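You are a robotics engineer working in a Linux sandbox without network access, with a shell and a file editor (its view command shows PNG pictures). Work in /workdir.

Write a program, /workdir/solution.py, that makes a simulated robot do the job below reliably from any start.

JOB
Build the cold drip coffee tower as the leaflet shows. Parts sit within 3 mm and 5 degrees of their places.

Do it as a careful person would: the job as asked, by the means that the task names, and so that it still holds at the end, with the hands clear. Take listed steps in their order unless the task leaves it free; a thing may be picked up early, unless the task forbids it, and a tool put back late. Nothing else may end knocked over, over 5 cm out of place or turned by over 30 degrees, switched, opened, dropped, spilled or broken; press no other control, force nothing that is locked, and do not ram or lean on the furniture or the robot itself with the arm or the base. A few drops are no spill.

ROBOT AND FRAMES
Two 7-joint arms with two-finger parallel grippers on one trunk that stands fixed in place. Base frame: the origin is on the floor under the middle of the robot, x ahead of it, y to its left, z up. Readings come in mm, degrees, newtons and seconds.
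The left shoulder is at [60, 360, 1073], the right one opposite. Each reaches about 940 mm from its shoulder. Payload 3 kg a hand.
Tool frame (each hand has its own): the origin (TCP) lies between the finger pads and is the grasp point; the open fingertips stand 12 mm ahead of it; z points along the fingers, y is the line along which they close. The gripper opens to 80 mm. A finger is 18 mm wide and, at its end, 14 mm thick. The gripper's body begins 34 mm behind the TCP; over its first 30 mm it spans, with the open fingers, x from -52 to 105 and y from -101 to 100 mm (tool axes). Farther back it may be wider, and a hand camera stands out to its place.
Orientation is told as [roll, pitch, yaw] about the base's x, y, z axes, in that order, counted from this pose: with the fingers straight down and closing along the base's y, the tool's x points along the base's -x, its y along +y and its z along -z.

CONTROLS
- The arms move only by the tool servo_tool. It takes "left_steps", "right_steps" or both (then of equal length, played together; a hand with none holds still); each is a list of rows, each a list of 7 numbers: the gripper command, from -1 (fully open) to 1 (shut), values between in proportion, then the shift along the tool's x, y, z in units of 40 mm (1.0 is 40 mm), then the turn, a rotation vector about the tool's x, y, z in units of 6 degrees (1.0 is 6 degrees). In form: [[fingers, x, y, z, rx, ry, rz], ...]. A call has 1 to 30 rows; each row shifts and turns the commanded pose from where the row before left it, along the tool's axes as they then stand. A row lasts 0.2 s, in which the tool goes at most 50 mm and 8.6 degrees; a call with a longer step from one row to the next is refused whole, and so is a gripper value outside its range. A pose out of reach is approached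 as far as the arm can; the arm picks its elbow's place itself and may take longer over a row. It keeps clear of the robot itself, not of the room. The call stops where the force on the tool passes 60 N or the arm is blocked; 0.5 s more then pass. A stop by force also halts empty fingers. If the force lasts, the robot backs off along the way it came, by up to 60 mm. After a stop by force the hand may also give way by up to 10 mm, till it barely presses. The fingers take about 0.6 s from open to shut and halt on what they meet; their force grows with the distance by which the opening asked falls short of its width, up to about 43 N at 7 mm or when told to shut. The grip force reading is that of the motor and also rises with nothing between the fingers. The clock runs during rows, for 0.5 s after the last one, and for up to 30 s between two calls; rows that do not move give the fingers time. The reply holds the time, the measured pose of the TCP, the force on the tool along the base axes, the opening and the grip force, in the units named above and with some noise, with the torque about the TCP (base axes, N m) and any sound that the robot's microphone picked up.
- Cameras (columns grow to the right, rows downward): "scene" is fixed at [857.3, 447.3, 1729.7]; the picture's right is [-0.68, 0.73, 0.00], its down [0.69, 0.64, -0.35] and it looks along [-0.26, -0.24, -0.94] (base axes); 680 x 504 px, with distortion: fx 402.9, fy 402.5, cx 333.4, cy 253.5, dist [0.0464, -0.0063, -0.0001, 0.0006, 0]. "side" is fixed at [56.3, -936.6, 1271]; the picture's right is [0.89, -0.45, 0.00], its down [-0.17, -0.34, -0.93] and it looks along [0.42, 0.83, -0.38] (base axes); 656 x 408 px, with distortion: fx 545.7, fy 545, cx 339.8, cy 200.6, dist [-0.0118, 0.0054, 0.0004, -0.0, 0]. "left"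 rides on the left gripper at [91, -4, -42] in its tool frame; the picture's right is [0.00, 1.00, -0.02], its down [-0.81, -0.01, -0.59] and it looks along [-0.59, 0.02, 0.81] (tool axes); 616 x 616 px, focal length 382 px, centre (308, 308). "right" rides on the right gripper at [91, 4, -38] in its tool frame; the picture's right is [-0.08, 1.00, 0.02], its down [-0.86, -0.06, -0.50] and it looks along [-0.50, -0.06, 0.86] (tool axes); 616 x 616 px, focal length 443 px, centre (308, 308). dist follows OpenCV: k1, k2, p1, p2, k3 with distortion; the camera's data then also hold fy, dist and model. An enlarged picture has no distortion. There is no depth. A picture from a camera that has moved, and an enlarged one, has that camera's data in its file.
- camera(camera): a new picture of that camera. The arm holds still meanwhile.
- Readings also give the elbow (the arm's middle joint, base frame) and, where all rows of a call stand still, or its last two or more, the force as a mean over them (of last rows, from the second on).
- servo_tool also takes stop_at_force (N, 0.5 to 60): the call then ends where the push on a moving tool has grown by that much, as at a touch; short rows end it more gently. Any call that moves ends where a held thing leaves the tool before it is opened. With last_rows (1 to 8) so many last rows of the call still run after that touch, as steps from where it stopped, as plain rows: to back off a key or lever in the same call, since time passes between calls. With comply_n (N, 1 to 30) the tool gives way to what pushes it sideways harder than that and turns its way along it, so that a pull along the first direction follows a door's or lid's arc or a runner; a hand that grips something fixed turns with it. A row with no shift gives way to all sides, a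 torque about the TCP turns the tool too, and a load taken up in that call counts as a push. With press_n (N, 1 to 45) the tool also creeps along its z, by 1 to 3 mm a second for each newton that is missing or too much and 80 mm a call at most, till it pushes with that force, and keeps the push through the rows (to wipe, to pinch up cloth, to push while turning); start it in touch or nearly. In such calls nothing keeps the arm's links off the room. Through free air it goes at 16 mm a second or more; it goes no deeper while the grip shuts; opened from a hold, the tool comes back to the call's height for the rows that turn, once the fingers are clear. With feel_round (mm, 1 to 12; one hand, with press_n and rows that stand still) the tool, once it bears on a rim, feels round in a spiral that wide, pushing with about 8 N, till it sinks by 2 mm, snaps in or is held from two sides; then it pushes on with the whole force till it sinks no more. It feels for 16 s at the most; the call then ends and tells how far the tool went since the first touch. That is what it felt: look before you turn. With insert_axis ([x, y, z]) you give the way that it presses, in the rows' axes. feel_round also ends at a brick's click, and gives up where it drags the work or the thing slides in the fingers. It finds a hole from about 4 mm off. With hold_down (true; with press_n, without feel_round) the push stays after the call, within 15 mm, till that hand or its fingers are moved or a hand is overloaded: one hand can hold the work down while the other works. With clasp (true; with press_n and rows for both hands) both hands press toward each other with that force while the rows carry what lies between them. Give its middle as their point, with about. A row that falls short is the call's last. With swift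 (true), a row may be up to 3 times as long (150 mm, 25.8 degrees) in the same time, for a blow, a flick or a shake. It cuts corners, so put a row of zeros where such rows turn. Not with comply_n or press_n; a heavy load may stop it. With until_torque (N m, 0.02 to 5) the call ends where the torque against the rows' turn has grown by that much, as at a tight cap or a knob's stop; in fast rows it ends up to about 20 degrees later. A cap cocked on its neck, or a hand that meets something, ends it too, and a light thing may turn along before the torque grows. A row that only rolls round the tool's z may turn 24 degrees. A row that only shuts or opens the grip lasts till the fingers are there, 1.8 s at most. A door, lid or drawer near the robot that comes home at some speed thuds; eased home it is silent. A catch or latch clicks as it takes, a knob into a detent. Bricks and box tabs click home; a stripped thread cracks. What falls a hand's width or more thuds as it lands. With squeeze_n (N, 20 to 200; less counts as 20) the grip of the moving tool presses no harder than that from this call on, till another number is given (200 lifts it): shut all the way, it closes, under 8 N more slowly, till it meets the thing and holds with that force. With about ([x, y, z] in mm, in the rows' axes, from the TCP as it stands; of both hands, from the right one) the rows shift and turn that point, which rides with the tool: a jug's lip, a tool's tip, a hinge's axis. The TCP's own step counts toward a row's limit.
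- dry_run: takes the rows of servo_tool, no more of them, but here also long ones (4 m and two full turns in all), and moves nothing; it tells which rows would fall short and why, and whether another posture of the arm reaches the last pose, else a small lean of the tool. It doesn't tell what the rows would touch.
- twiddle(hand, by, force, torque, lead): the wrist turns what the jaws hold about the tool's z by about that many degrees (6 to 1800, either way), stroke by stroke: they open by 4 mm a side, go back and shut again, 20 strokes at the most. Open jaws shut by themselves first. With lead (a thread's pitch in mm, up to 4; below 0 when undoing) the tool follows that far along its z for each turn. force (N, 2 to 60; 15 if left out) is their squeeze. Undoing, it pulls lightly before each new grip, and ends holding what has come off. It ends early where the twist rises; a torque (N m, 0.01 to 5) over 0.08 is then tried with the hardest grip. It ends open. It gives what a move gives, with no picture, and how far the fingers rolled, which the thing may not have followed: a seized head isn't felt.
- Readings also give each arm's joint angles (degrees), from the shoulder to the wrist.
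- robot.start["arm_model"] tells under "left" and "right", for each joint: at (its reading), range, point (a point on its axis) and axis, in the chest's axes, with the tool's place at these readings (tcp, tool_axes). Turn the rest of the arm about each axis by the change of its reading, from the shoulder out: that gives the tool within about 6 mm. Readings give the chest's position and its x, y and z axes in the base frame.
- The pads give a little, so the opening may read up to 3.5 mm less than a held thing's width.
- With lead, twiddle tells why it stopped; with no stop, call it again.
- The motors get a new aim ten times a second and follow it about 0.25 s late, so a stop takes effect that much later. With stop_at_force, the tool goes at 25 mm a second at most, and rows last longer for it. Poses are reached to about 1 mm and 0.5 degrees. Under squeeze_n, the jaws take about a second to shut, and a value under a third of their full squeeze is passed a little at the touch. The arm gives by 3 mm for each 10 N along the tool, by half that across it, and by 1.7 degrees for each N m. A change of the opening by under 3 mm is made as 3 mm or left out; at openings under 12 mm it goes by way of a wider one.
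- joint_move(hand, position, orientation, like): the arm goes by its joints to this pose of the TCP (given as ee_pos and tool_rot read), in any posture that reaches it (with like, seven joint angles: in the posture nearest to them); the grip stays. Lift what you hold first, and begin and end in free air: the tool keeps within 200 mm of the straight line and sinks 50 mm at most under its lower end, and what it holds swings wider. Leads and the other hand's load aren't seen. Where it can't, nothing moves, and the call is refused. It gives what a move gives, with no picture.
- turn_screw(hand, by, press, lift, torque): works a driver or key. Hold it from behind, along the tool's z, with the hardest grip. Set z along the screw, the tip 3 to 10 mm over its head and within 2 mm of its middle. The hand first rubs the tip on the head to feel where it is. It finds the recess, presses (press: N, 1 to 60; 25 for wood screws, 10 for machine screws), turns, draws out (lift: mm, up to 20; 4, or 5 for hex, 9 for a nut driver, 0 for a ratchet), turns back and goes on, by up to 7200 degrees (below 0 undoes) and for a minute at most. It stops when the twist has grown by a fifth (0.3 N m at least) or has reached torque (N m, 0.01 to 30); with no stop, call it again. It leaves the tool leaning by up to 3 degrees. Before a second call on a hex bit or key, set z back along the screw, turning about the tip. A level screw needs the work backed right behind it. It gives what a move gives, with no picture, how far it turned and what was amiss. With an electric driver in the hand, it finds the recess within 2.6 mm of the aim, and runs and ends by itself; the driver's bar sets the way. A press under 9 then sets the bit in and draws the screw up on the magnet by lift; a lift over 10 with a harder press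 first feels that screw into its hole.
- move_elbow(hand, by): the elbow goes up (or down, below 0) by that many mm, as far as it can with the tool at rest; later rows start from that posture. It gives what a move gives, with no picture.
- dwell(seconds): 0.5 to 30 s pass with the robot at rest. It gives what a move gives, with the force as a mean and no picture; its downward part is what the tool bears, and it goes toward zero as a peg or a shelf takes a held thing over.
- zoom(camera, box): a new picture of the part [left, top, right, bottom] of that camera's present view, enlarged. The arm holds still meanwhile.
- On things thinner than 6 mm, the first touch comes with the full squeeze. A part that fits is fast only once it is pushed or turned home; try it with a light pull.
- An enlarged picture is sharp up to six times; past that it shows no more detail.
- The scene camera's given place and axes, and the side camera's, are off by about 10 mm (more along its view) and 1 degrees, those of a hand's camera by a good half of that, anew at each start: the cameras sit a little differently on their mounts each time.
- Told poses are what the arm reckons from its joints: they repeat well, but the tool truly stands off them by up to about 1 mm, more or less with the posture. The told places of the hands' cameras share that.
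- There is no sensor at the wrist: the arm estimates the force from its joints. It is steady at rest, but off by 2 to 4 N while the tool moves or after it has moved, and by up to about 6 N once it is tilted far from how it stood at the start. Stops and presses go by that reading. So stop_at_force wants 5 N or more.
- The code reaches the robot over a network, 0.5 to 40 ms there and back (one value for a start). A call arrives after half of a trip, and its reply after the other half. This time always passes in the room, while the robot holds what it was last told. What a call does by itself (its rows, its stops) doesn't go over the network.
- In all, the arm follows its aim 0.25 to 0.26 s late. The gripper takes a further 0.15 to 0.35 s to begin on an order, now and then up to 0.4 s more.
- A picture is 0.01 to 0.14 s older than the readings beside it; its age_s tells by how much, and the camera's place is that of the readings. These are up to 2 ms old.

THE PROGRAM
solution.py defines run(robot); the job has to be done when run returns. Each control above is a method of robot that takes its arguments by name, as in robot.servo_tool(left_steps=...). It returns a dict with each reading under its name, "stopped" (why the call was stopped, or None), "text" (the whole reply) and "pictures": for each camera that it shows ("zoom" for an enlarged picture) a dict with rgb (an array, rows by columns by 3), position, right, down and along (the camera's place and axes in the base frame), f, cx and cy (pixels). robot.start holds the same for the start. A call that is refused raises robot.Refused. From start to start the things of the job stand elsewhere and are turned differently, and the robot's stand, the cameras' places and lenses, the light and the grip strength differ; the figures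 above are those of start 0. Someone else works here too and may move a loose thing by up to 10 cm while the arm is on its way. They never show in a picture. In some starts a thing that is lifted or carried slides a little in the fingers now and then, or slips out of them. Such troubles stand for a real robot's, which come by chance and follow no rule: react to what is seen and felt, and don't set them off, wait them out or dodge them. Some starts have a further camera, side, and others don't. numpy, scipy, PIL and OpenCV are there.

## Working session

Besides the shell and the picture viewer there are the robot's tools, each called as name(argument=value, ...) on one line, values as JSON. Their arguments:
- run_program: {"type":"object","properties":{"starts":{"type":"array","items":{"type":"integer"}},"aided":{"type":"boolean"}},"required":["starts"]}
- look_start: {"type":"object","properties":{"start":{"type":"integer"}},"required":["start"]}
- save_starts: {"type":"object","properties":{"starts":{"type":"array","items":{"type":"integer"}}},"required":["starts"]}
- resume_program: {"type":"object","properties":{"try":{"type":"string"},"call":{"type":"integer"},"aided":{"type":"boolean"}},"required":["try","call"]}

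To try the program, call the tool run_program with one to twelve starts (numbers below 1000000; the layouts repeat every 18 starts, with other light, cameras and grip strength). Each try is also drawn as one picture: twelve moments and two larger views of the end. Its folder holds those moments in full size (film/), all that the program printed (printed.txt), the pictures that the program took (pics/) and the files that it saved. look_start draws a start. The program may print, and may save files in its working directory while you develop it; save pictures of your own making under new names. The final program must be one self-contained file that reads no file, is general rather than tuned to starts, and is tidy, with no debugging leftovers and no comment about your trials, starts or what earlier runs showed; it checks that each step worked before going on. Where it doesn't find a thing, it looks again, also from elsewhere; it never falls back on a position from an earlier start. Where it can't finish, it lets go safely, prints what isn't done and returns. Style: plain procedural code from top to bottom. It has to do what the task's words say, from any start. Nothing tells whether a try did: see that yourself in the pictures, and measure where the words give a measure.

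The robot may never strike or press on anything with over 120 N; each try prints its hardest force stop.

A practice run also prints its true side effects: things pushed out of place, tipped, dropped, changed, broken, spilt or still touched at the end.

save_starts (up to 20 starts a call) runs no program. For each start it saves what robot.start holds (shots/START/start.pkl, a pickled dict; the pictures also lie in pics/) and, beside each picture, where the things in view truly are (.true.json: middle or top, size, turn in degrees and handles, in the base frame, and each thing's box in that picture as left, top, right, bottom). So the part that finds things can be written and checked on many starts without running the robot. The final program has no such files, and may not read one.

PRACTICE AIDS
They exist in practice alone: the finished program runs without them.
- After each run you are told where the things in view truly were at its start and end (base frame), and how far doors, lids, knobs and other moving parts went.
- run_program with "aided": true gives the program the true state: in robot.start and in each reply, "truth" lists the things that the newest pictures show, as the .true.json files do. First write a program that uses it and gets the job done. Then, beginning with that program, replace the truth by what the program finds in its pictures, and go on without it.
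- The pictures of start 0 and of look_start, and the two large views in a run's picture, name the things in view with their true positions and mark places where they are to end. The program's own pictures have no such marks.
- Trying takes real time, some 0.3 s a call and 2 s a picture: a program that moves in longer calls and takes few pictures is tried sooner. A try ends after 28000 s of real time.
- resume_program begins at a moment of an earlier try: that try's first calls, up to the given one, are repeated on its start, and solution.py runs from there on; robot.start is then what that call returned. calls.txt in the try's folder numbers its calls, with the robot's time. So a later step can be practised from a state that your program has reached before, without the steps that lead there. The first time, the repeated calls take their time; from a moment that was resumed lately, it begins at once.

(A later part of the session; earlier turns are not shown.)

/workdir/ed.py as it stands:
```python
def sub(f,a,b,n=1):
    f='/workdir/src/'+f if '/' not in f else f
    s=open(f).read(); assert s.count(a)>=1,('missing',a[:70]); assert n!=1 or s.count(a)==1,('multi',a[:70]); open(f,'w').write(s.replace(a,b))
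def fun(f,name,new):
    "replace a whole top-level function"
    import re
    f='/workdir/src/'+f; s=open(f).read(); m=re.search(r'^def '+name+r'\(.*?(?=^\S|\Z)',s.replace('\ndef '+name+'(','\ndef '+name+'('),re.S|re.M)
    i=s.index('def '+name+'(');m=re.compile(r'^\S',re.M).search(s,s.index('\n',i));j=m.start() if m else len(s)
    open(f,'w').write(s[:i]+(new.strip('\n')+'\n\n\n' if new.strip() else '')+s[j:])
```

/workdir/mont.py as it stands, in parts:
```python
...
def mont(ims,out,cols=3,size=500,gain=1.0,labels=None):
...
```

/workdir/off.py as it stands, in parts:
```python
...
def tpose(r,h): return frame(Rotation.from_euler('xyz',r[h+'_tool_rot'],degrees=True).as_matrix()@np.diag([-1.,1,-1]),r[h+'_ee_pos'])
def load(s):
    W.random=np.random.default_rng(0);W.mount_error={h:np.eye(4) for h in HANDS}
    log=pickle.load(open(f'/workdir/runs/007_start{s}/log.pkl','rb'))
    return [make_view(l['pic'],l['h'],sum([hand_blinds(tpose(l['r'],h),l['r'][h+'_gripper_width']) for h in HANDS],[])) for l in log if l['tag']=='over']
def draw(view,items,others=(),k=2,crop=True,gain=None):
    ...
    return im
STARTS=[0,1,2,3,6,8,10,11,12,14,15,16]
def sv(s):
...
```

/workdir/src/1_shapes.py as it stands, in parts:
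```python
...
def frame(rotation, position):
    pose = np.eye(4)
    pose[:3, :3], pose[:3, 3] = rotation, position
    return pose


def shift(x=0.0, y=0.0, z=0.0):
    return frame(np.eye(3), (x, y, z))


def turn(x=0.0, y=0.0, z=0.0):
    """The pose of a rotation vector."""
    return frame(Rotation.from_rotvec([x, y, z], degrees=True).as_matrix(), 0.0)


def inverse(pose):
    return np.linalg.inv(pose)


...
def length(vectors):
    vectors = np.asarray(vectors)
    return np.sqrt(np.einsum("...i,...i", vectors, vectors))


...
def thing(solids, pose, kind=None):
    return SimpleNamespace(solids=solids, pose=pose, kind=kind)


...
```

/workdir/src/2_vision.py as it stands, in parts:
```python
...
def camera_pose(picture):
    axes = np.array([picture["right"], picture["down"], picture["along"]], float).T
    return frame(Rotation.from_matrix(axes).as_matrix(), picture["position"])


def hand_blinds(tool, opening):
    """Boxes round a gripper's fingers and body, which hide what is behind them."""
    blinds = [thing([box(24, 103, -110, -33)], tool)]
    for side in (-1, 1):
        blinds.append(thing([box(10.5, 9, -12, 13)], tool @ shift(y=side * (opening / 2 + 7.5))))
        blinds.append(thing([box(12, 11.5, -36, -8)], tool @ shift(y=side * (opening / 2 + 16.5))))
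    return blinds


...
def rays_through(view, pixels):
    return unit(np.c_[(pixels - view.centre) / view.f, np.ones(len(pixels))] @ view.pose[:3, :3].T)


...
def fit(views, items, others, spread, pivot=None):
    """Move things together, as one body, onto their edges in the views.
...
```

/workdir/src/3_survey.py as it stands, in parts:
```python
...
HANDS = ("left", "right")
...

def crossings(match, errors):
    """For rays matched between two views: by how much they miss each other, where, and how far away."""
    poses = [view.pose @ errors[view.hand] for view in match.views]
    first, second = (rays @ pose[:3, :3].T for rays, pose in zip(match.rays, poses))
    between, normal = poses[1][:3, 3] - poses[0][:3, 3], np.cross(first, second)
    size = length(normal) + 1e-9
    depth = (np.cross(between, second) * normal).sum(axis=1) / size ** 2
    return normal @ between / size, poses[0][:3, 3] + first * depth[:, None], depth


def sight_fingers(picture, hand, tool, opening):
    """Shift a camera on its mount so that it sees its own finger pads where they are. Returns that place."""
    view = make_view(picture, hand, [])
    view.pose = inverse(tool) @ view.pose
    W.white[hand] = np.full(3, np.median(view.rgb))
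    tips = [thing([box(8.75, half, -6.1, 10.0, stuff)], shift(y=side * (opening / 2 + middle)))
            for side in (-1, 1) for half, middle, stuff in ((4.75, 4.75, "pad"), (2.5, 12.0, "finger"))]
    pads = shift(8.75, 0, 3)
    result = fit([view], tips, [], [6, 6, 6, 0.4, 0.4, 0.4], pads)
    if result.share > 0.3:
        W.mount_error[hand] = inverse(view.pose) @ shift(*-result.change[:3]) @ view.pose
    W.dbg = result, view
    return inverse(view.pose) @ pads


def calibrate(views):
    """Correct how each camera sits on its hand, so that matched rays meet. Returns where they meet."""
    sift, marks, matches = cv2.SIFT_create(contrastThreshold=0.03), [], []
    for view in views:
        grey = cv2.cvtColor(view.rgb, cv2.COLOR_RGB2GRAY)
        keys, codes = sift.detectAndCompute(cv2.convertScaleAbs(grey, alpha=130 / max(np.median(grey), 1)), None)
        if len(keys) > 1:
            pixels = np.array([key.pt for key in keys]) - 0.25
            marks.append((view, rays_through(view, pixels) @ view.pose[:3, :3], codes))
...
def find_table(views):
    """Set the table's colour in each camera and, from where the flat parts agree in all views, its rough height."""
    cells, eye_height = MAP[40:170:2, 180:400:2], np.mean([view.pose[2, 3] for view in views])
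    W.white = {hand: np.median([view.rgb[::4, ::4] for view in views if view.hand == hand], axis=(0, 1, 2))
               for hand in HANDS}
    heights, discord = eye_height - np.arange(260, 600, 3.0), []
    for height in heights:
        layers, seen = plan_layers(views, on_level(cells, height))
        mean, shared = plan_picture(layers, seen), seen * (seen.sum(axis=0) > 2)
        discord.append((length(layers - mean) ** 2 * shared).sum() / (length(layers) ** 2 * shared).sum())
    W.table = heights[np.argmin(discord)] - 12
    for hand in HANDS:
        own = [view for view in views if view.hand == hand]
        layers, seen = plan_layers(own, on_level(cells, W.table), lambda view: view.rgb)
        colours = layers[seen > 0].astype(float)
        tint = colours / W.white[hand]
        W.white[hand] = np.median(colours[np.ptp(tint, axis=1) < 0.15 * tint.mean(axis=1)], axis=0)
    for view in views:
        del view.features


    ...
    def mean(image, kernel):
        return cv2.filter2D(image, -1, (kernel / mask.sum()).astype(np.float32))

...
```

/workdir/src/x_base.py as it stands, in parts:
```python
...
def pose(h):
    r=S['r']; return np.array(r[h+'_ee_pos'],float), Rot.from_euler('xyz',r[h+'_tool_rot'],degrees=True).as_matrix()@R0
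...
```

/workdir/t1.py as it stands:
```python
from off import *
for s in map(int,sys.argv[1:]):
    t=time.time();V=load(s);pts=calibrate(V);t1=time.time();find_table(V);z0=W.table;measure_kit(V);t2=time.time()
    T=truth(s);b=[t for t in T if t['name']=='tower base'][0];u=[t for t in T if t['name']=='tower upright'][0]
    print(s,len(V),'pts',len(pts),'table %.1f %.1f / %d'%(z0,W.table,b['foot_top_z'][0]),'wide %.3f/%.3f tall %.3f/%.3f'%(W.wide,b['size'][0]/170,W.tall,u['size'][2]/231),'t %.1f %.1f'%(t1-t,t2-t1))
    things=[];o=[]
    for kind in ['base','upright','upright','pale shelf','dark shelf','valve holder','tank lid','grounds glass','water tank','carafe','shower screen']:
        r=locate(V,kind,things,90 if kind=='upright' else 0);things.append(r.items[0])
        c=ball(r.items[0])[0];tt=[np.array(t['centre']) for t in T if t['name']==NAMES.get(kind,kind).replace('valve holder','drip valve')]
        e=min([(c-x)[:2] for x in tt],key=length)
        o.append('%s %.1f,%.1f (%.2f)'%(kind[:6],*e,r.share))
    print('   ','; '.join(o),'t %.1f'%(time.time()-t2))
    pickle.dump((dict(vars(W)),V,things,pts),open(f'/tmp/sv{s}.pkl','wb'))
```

View /workdir/v/a.jpg

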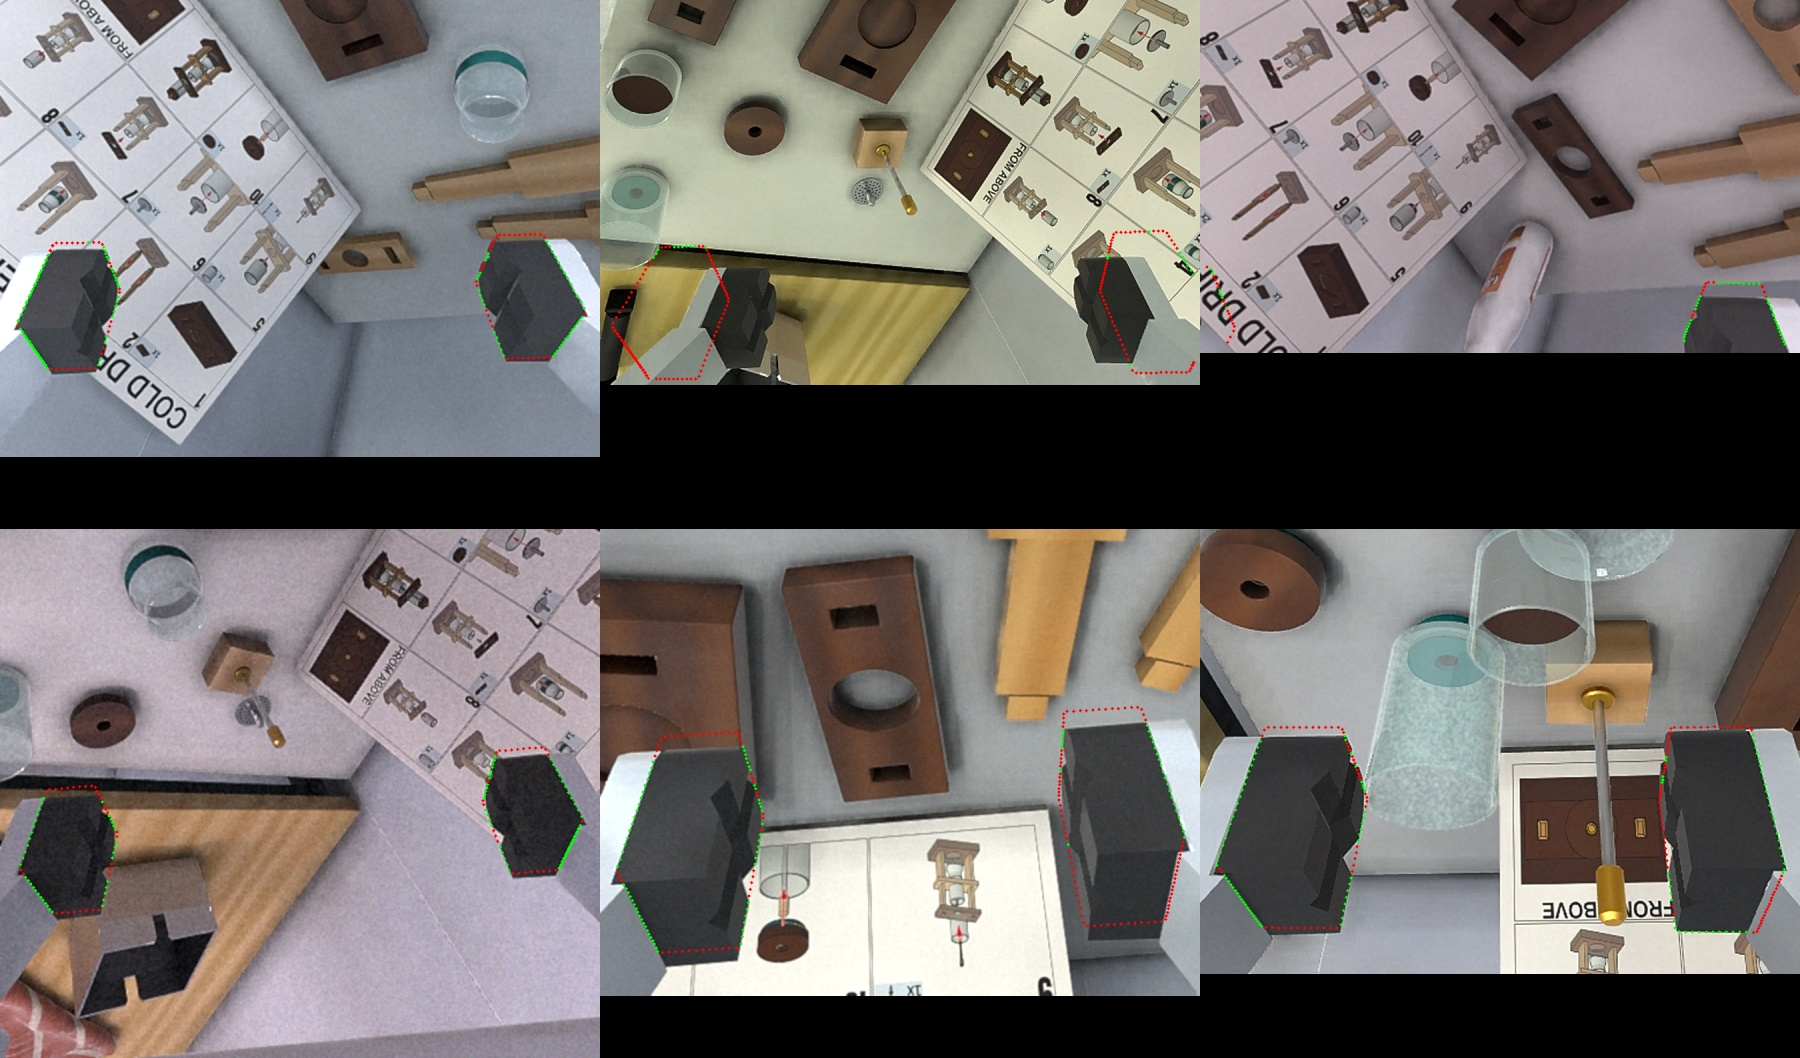

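```bash
cd /workdir && cat > /tmp/e.py <<'EOF'
import sys;sys.path.insert(0,'/workdir')
from ed import *
fun('3_survey.py','sight_fingers','')
fun('3_survey.py','crossings','''
def crossings(match, corrections=None):
    """For rays matched between two views: by how much they miss each other, where, and how far away."""
    poses = [view.pose @ corrections[view.hand] if corrections else view.pose for view in match.views]
    first, second = (rays @ pose[:3, :3].T for rays, pose in zip(match.rays, poses))
    between, normal = poses[1][:3, 3] - poses[0][:3, 3], np.cross(first, second)
    size = length(normal) + 1e-9
    depth = (np.cross(between, second) * normal).sum(axis=1) / size ** 2
    return normal @ between / size, poses[0][:3, 3] + first * depth[:, None], depth


def match_views(views):
    """Rays to the same marks, mostly those on the leaflet, for each pair of views."""
    sift, marks, matches = cv2.SIFT_create(contrastThreshold=0.03), [], []
    for view in views:
        grey = cv2.cvtColor(view.rgb, cv2.COLOR_RGB2GRAY)
        keys, codes = sift.detectAndCompute(cv2.convertScaleAbs(grey, alpha=130 / max(np.median(grey), 1)), None)
        if len(keys) > 1:
            pixels = np.array([key.pt for key in keys]) - 0.25
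            marks.append((view, rays_through(view, pixels) @ view.pose[:3, :3], codes))
    for (view_a, rays_a, codes_a), (view_b, rays_b, codes_b) in itertools.combinations(marks, 2):
        pairs = [(best.queryIdx, best.trainIdx) for best, second in cv2.BFMatcher().knnMatch(codes_a, codes_b, k=2)
                 if best.distance < 0.72 * second.distance]
        a, b = np.array(pairs, int).reshape(-1, 2).T
        match = SimpleNamespace(views=(view_a, view_b), rays=(rays_a[a], rays_b[b]))
        miss, _, depth = crossings(match)
        good = (abs(miss) < 30) & (depth > 180) & (depth < 1000)
        if good.sum() > 4:
            matches.append(SimpleNamespace(views=match.views, rays=[rays[good] for rays in match.rays]))
    return matches


def remount(views, hand, correction):
    W.mount_error[hand] = W.mount_error[hand] @ correction
    for view in views:
        if view.hand == hand:
            view.pose = view.pose @ correction


def make_rays_meet(views, matches, freedom):
    """Turn each camera about its grasp point, and shift it if it has that freedom, until matched rays meet."""
    def corrections(values):
        return {hand: inverse(mount(hand)) @ shift(*freedom * six[:3]) @ turn(*six[3:]) @ mount(hand)
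                for hand, six in zip(HANDS, values.reshape(2, 6))}

    def misses(values):
        current = corrections(values)
        return np.concatenate([crossings(match, current)[0] for match in matches] + [0.03 * values])

    values = np.zeros(12)
    for scale in (4.0, 1.2, 0.4):
        values = least_squares(misses, values, loss="cauchy", f_scale=scale, max_nfev=20).x
    for hand, correction in corrections(values).items():
        remount(views, hand, correction)


def sight_fingers(views, hand, opening):
    """Shift a camera on its mount so that it sees its own finger pads where they are."""
    pieces = [(box(9, 2, -6.5, 12), 1), (box(8.75, 3.25, -6.1, 10, "pad"), 6.25),
              (box(8.75, 2.5, -6.1, 10, "finger"), 12), (box(9.5, 9, -25, -6.2), 16.5)]
    tips = [thing([solid], shift(y=side * (opening / 2 + y))) for side in (-1, 1) for solid, y in pieces]
    own = [SimpleNamespace(**{**vars(view), "pose": mount(hand), "blinds": []}) for view in views if view.hand == hand]
    result = fit(own, tips, [], [2, 2, 2, 0.1, 0.1, 0.1], np.eye(4))
    W.dbg[hand] = result, own
    if result.share > 0.6:
        remount(views, hand, inverse(mount(hand)) @ shift(*-result.change[:3]) @ mount(hand))
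''')
fun('3_survey.py','calibrate','''
def calibrate(views, opening):
    """Correct how each camera sits on its hand. Returns the places of the marks that served for it."""
    W.white = {hand: np.median([view.rgb[::4, ::4] for view in views if view.hand == hand], axis=(0, 1, 2))
               for hand in HANDS}
    matches = match_views(views)
    make_rays_meet(views, matches, 1.0)
    for hand in HANDS:
        sight_fingers(views, hand, opening[hand])
    make_rays_meet(views, matches, 0.0)
    return np.vstack([points[abs(miss) < 0.8] for miss, points, _ in map(crossings, matches)])
''')
sub('3_survey.py','''    W.white = {hand: np.median([view.rgb[::4, ::4] for view in views if view.hand == hand], axis=(0, 1, 2))
               for hand in HANDS}
    heights, discord''','''    heights, discord''')
sub('2_vision.py','''def hand_blinds(''','''def mount(hand):
    """The pose of a hand's camera in its tool frame."""
    return W.told_mount[hand] @ W.mount_error[hand]


def hand_blinds(''')
sub('/workdir/off.py',"""    log=pickle.load(open(f'/workdir/runs/007_start{s}/log.pkl','rb'))
""","""    log=pickle.load(open(f'/workdir/runs/00{8 if s==5 else 7}_start{s}/log.pkl','rb'));W.dbg={}
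    W.told_mount={l['h']:inverse(tpose(l['r'],l['h']))@camera_pose(l['pic']) for l in log if l['tag']=='over'}
""")
EOF
python3 /tmp/e.py
sed -i 's/STARTS=\[0,1,2,3,6/STARTS=[0,1,2,3,5,6/' off.py
sed -i 's/calibrate(V)/calibrate(V,dict(left=80.1,right=80.1))/' t1.py
cat > t2.py <<'EOF'
from off import *
D=[];ims=[]
for s in STARTS:
    V=load(s);t=time.time();calibrate(V,dict(left=80.1,right=80.1))
    print(s,[(W.dbg[h][0].change[:3].round(1),round(W.dbg[h][0].share,2)) for h in HANDS],round(time.time()-t,1))
    for h in HANDS:
        D.append(W.dbg[h][0].change[:3])
        if s in(0,1,14): ims.append(draw(W.dbg[h][1][0],W.dbg[h][0].items))
print(np.median(D,0),np.mean(D,0),np.std(D,0));mont(ims,'v/a.jpg',2,800)
EOF
python3 t2.py | sed 's/array//g;s/np.float64//g'
```

```text
0 [(([-1.1,  0.3,  0.3]), (0.92)), (([-2. ,  0.7, -0.3]), (0.88))] 2.7
1 [(([0.3, 0. , 0.4]), (1.0)), (([-0.5,  1.5, -0.3]), (0.93))] 2.5
2 [(([-0.5, -0. ,  0.5]), (0.89)), (([ 0.2, -0.1,  0.2]), (0.94))] 2.4
3 [(([-1.6,  0.6,  0.6]), (0.97)), (([-1.1,  0.9, -0.3]), (1.0))] 2.3
5 [(([-1. , -0.7, -0.1]), (0.91)), (([-0.8,  0. ,  0.1]), (0.97))] 2.4
6 [(([-0.4, -0.4, -0.4]), (0.95)), (([-2.2,  1.5, -1.5]), (0.94))] 2.3
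8 [(([0.1, 0.3, 0.1]), (0.95)), (([-0.9,  0.4, -1.1]), (0.99))] 2.7
10 [(([ 0.1, -0.9, -0.4]), (0.97)), (([ 0.8, -1.2,  1.4]), (0.97))] 2.3
11 [(([-0.1, -0.4, -0.6]), (1.0)), (([ 0.9, -0.3,  0.3]), (0.99))] 2.3
12 [(([ 0.2, -0.5,  0.9]), (0.96)), (([ 0.9, -1.7,  1.9]), (0.91))] 2.2
14 [(([-3. , -0.6,  1.2]), (0.97)), (([-4.1, -0. ,  1.9]), (0.99))] 3.3
15 [(([-0.3,  0. ,  0.4]), (0.99)), (([2.5, 0.4, 1.7]), (0.98))] 2.3
16 [(([1.2, 0.7, 0.3]), (0.99)), (([ 1.7,  0.7, -1.6]), (0.99))] 2.1
[-0.32563587  0.02171021  0.22428436] [-0.42259815  0.04543088  0.21002758] [1.41071041 0.74010618 0.90972427]
```

View /workdir/v/a.jpg

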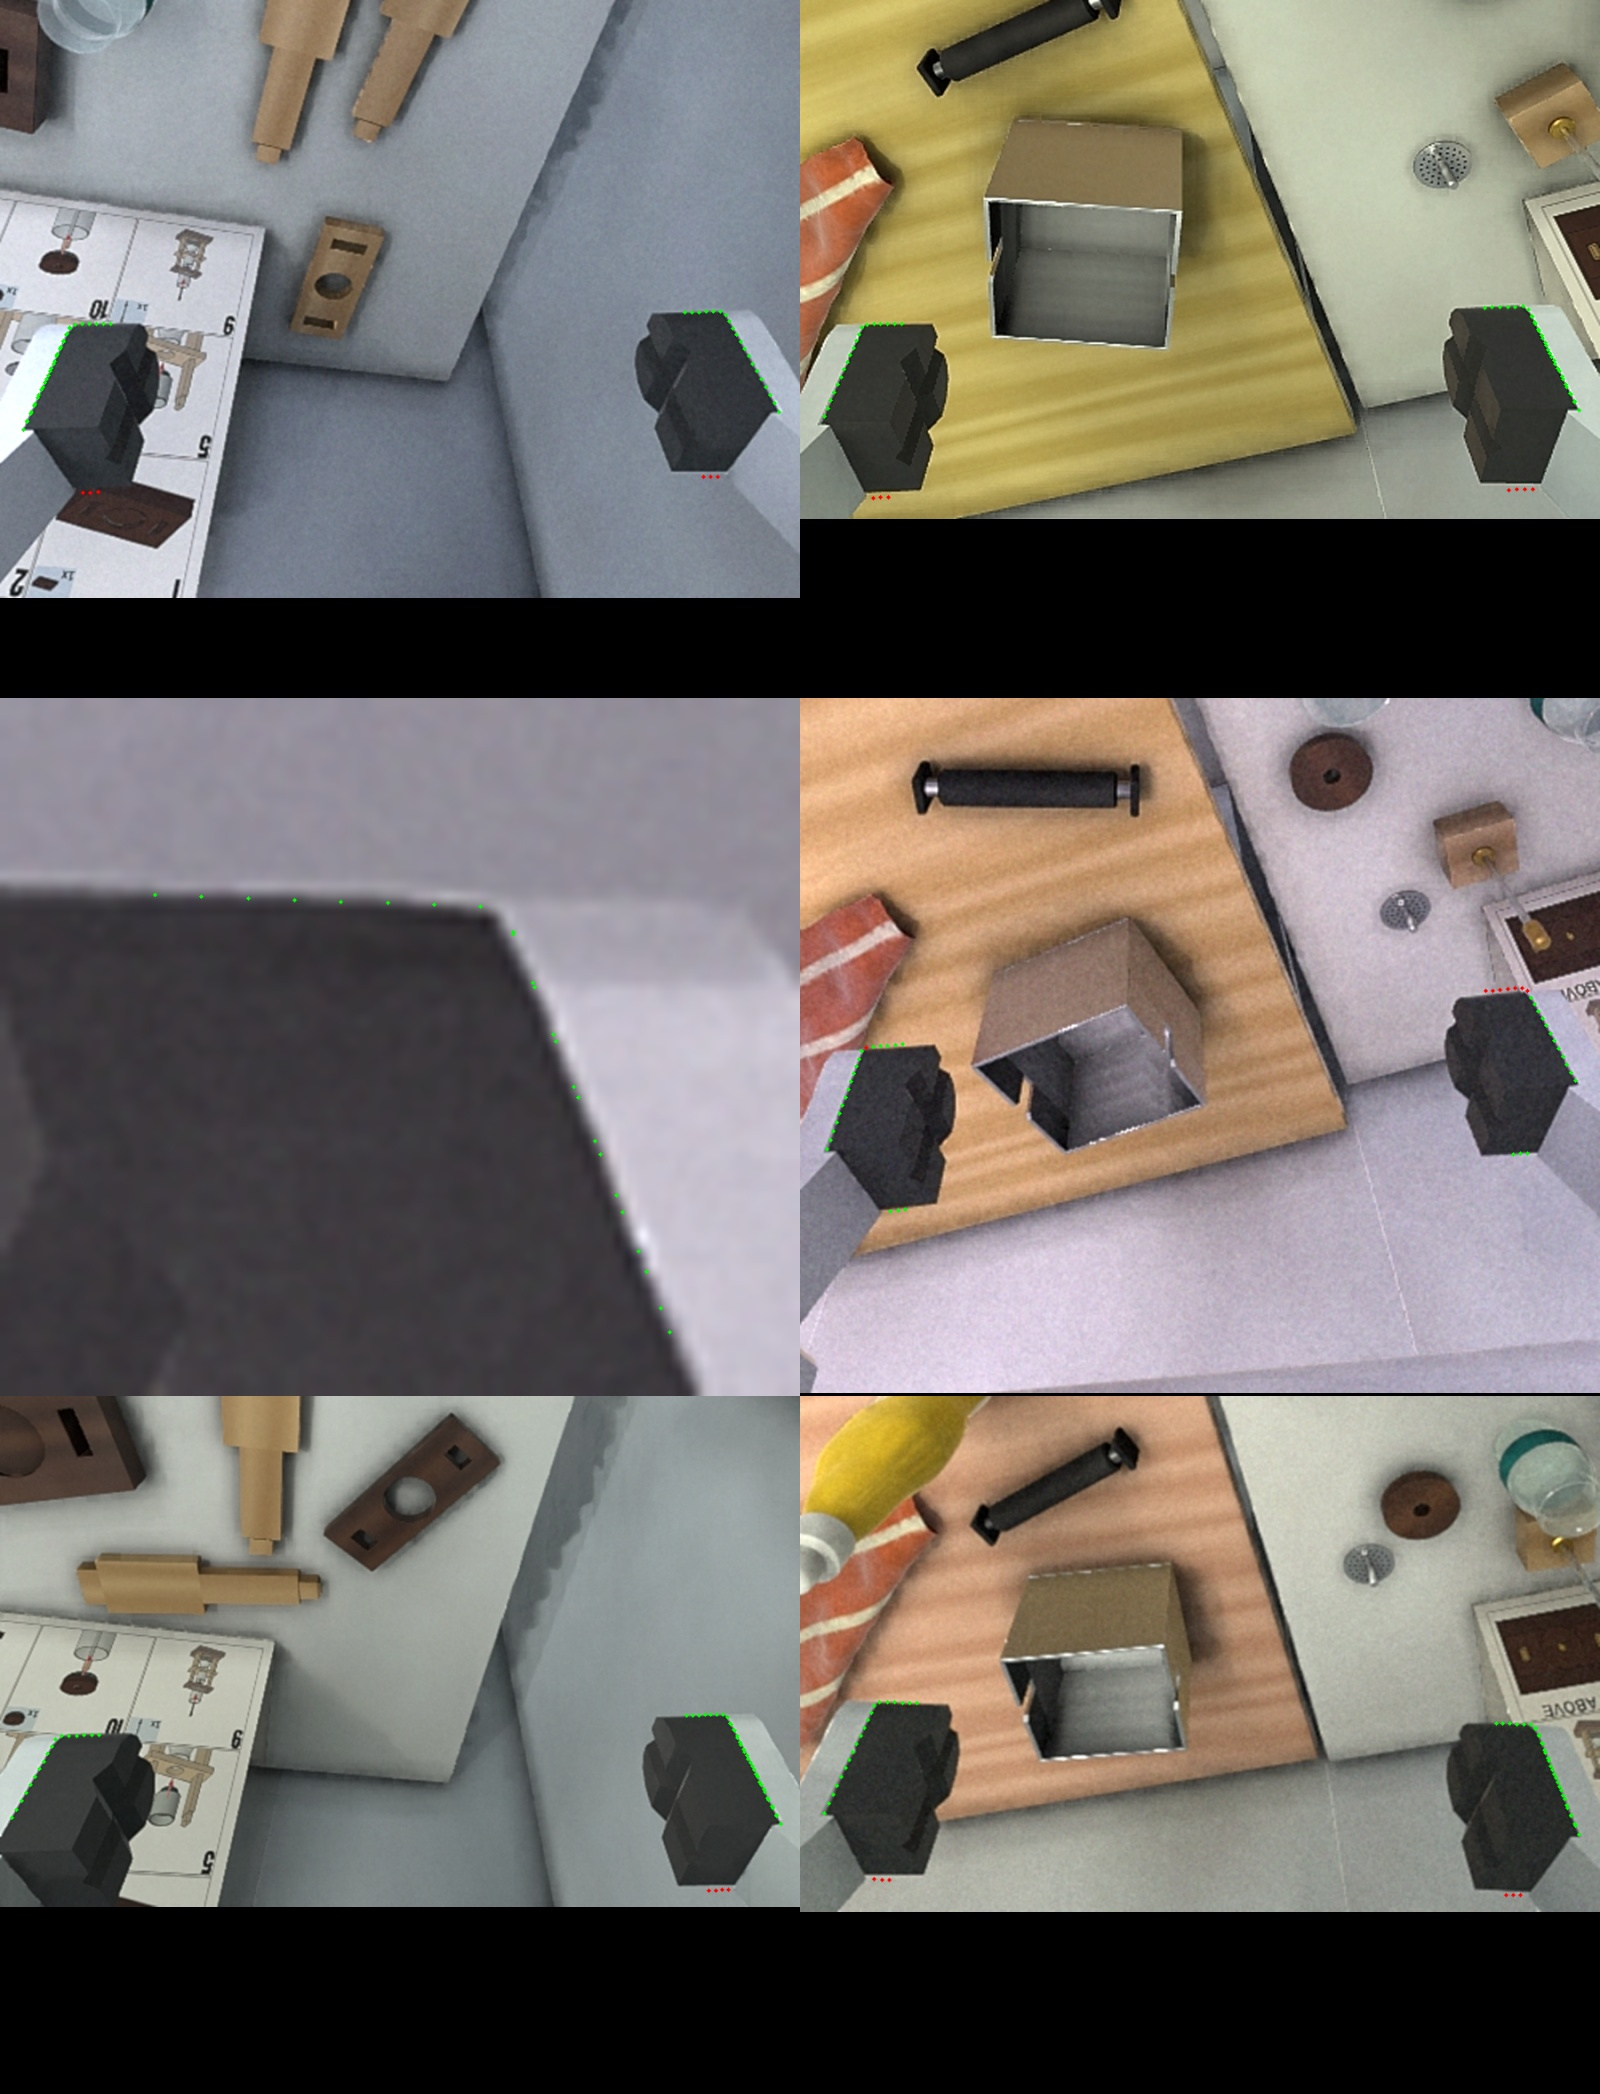

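```bash
cd /workdir && cat > /tmp/e.py <<'EOF'
import sys;sys.path.insert(0,'/workdir')
from ed import *
sub('3_survey.py','''[(box(9, 2, -6.5, 12), 1), (box(8.75, 3.25, -6.1, 10, "pad"), 6.25),
              (box(8.75, 2.5, -6.1, 10, "finger"), 12), (box(9.5, 9, -25, -6.2), 16.5)]''','''[(box(9, 2, -6, 12), 1), (box(8.5, 3.25, -5.4, 10.2, "pad"), 6.25),
              (box(8.5, 2.5, -5.4, 10.2, "finger"), 12), (box(9.5, 9, -25, -5.5), 16.5)]''')
sub('3_survey.py','[2, 2, 2, 0.1, 0.1, 0.1]','[2, 2, 2, 0.2, 0.2, 0.2]')
EOF
python3 /tmp/e.py; export OMP_NUM_THREADS=1; (python3 t1.py 0 1 2 3 5 6 8 > /tmp/a.txt &  python3 t1.py 10 11 12 14 15 16 > /tmp/b.txt; wait); cat /tmp/a.txt /tmp/b.txt
```

```text
0 12 pts 1940 table 687.3 690.7 / 691 wide 0.907/0.924 tall 0.932/0.935 t 2.9 9.0
    base -0.3,0.7 (0.86); uprigh -0.1,-0.3 (0.86); uprigh -1.1,-0.4 (0.83); pale s 0.2,0.1 (0.81); dark s -0.1,0.3 (0.72); valve  -0.3,0.7 (0.62); tank l -0.2,0.6 (0.81); ground 0.3,0.4 (0.84); water  -0.6,1.2 (0.68); carafe -0.6,0.1 (0.62); shower -0.4,-0.0 (0.71) t 14.0
1 12 pts 2059 table 636.2 638.9 / 639 wide 0.893/0.900 tall 0.908/0.909 t 2.8 8.6
    base 0.6,-0.2 (0.78); uprigh 0.5,-1.0 (0.79); uprigh -0.0,-0.4 (0.73); pale s 0.6,-0.5 (0.75); dark s 0.5,-1.5 (0.91); valve  -0.5,-0.6 (0.36); tank l -0.1,-0.1 (0.83); ground 0.5,0.1 (0.83); water  0.4,0.1 (0.56); carafe 0.7,-0.6 (0.54); shower -0.1,-0.4 (0.77) t 13.7
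2 12 pts 2924 table 761.0 763.5 / 763 wide 1.111/1.118 tall 0.980/0.983 t 2.9 10.1
    base 0.2,0.3 (0.82); uprigh -0.1,0.6 (0.99); uprigh -0.5,0.0 (0.93); pale s -0.2,-0.7 (0.85); dark s 0.6,-0.4 (0.95); valve  -0.1,0.2 (0.66); tank l 0.3,-0.1 (0.85); ground -0.2,0.4 (0.81); water  1.5,-0.2 (0.68); carafe 1.0,0.2 (0.66); shower -0.2,-0.0 (0.71) t 17.1
3 12 pts 2323 table 752.6 754.4 / 753 wide 1.049/1.065 tall 1.112/1.117 t 2.8 10.9
    base -0.1,1.8 (0.81); uprigh -1.0,1.2 (0.95); uprigh 0.9,2.0 (0.92); pale s -0.8,0.7 (0.85); dark s -0.1,1.5 (0.86); valve  0.1,1.8 (0.62); tank l 0.1,2.4 (0.73); ground 1.7,1.4 (0.88); water  0.6,1.5 (0.64); carafe 1.1,2.0 (0.66); shower 3.5,5.5 (0.56) t 17.9
5 12 pts 2232 table 754.3 754.6 / 754 wide 1.096/1.106 tall 1.152/1.156 t 3.2 10.9
    base -0.1,0.2 (0.75); uprigh -1.6,-0.1 (0.97); uprigh -1.7,0.4 (0.86); pale s -0.7,-0.1 (0.86); dark s -0.8,0.2 (0.82); valve  -0.2,1.5 (0.62); tank l -0.1,0.9 (0.57); ground -0.4,-0.0 (0.75); water  0.2,0.3 (0.72); carafe 0.0,0.4 (0.70); shower -0.5,0.7 (0.77) t 18.3
6 12 pts 2230 table 836.4 836.8 / 837 wide 1.007/1.012 tall 1.034/1.039 t 3.1 11.0
    base 1.2,-0.7 (0.83); uprigh 0.7,-1.4 (0.97); uprigh 1.5,-1.6 (0.82); pale s 1.4,-0.7 (0.90); dark s 1.6,-0.3 (0.84); valve  1.7,-0.8 (0.75); tank l 1.2,-0.0 (0.77); ground 1.3,-0.7 (0.81); water  1.7,-1.0 (0.73); carafe 0.5,0.1 (0.56); shower 5.9,0.6 (0.54) t 17.2
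8 12 pts 2562 table 802.8 804.0 / 804 wide 1.061/1.065 tall 1.002/1.004 t 3.4 10.7
    base -1.0,0.9 (0.74); uprigh -0.9,0.9 (0.98); uprigh -1.2,0.8 (0.97); pale s -0.7,0.8 (0.89); dark s -0.5,0.0 (0.89); valve  -1.1,-0.5 (0.77); tank l -1.5,0.7 (0.76); ground -1.3,0.1 (0.80); water  -1.7,0.6 (0.63); carafe -0.2,0.0 (0.70); shower -1.0,0.7 (0.66) t 17.8
10 12 pts 1988 table 704.6 706.9 / 707 wide 0.893/0.894 tall 0.979/0.987 t 2.7 8.9
    base 0.3,-0.1 (0.80); uprigh 0.1,0.7 (0.97); uprigh -0.5,0.1 (0.88); pale s 0.5,0.7 (0.86); dark s 0.1,0.5 (0.83); valve  0.7,1.3 (0.58); tank l 0.2,-0.3 (0.76); ground 0.8,-0.3 (0.75); water  0.9,0.3 (0.69); carafe 1.9,-0.4 (0.66); shower 5.1,1.3 (0.49) t 13.8
11 12 pts 2585 table 771.9 773.5 / 774 wide 0.898/0.900 tall 0.918/0.913 t 2.8 8.5
    base 0.8,1.3 (0.83); uprigh -0.9,2.1 (0.87); uprigh -0.3,1.0 (0.76); pale s -0.1,1.0 (0.78); dark s 1.3,1.8 (0.92); valve  1.0,0.3 (0.55); tank l 0.8,0.3 (0.89); ground -0.3,-0.3 (0.78); water  0.6,0.3 (0.50); carafe 2.0,0.4 (0.64); shower 0.4,0.6 (0.74) t 13.3
12 12 pts 1381 table 715.9 721.3 / 719 wide 0.873/0.882 tall 0.866/0.874 t 2.5 9.1
    base -2.2,0.5 (0.87); uprigh -3.7,0.4 (0.90); uprigh -3.2,-0.2 (0.77); pale s -2.3,-0.1 (0.84); dark s -1.6,0.6 (0.76); valve  -1.7,-0.0 (0.51); tank l -0.4,0.5 (0.90); ground -0.3,0.1 (0.65); water  -0.9,0.0 (0.71); carafe -0.3,0.1 (0.78); shower -1.4,1.0 (0.67) t 14.9
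14 12 pts 1919 table 717.7 719.8 / 718 wide 0.935/0.941 tall 0.872/0.887 t 4.3 9.7
    base -0.5,-0.7 (0.77); uprigh -1.4,-3.1 (0.79); uprigh -2.3,-3.5 (0.48); pale s -0.4,-0.7 (0.74); dark s -0.6,-2.8 (0.65); valve  -2.2,-0.7 (0.42); tank l -1.1,-0.8 (0.76); ground -0.6,-0.1 (0.77); water  -0.6,-0.8 (0.65); carafe -0.3,-1.0 (0.60); shower -1.1,-0.4 (0.68) t 15.7
15 12 pts 2255 table 790.3 791.1 / 791 wide 0.995/1.000 tall 1.033/1.039 t 2.9 10.3
    base -0.5,0.2 (0.79); uprigh -1.2,0.3 (0.94); uprigh -1.4,-0.2 (0.86); pale s -1.5,0.5 (0.66); dark s -0.7,0.2 (0.70); valve  -1.1,-0.7 (0.41); tank l -1.0,-1.0 (0.83); ground -0.1,-0.7 (0.67); water  -0.6,-0.4 (0.65); carafe -0.4,-1.1 (0.68); shower -0.5,-1.2 (0.75) t 17.2
16 12 pts 1650 table 837.8 839.9 / 840 wide 0.984/0.994 tall 1.133/1.134 t 3.0 11.1
    base -0.3,-0.3 (0.86); uprigh -0.6,0.9 (0.97); uprigh -1.0,1.2 (0.97); pale s 0.8,0.3 (0.87); dark s 0.3,0.9 (0.79); valve  -0.3,-0.4 (0.69); tank l -0.6,0.6 (0.81); ground 0.3,0.1 (0.79); water  -0.2,-0.5 (0.65); carafe 0.4,0.9 (0.77); shower -1.1,0.4 (0.75) t 18.3
```

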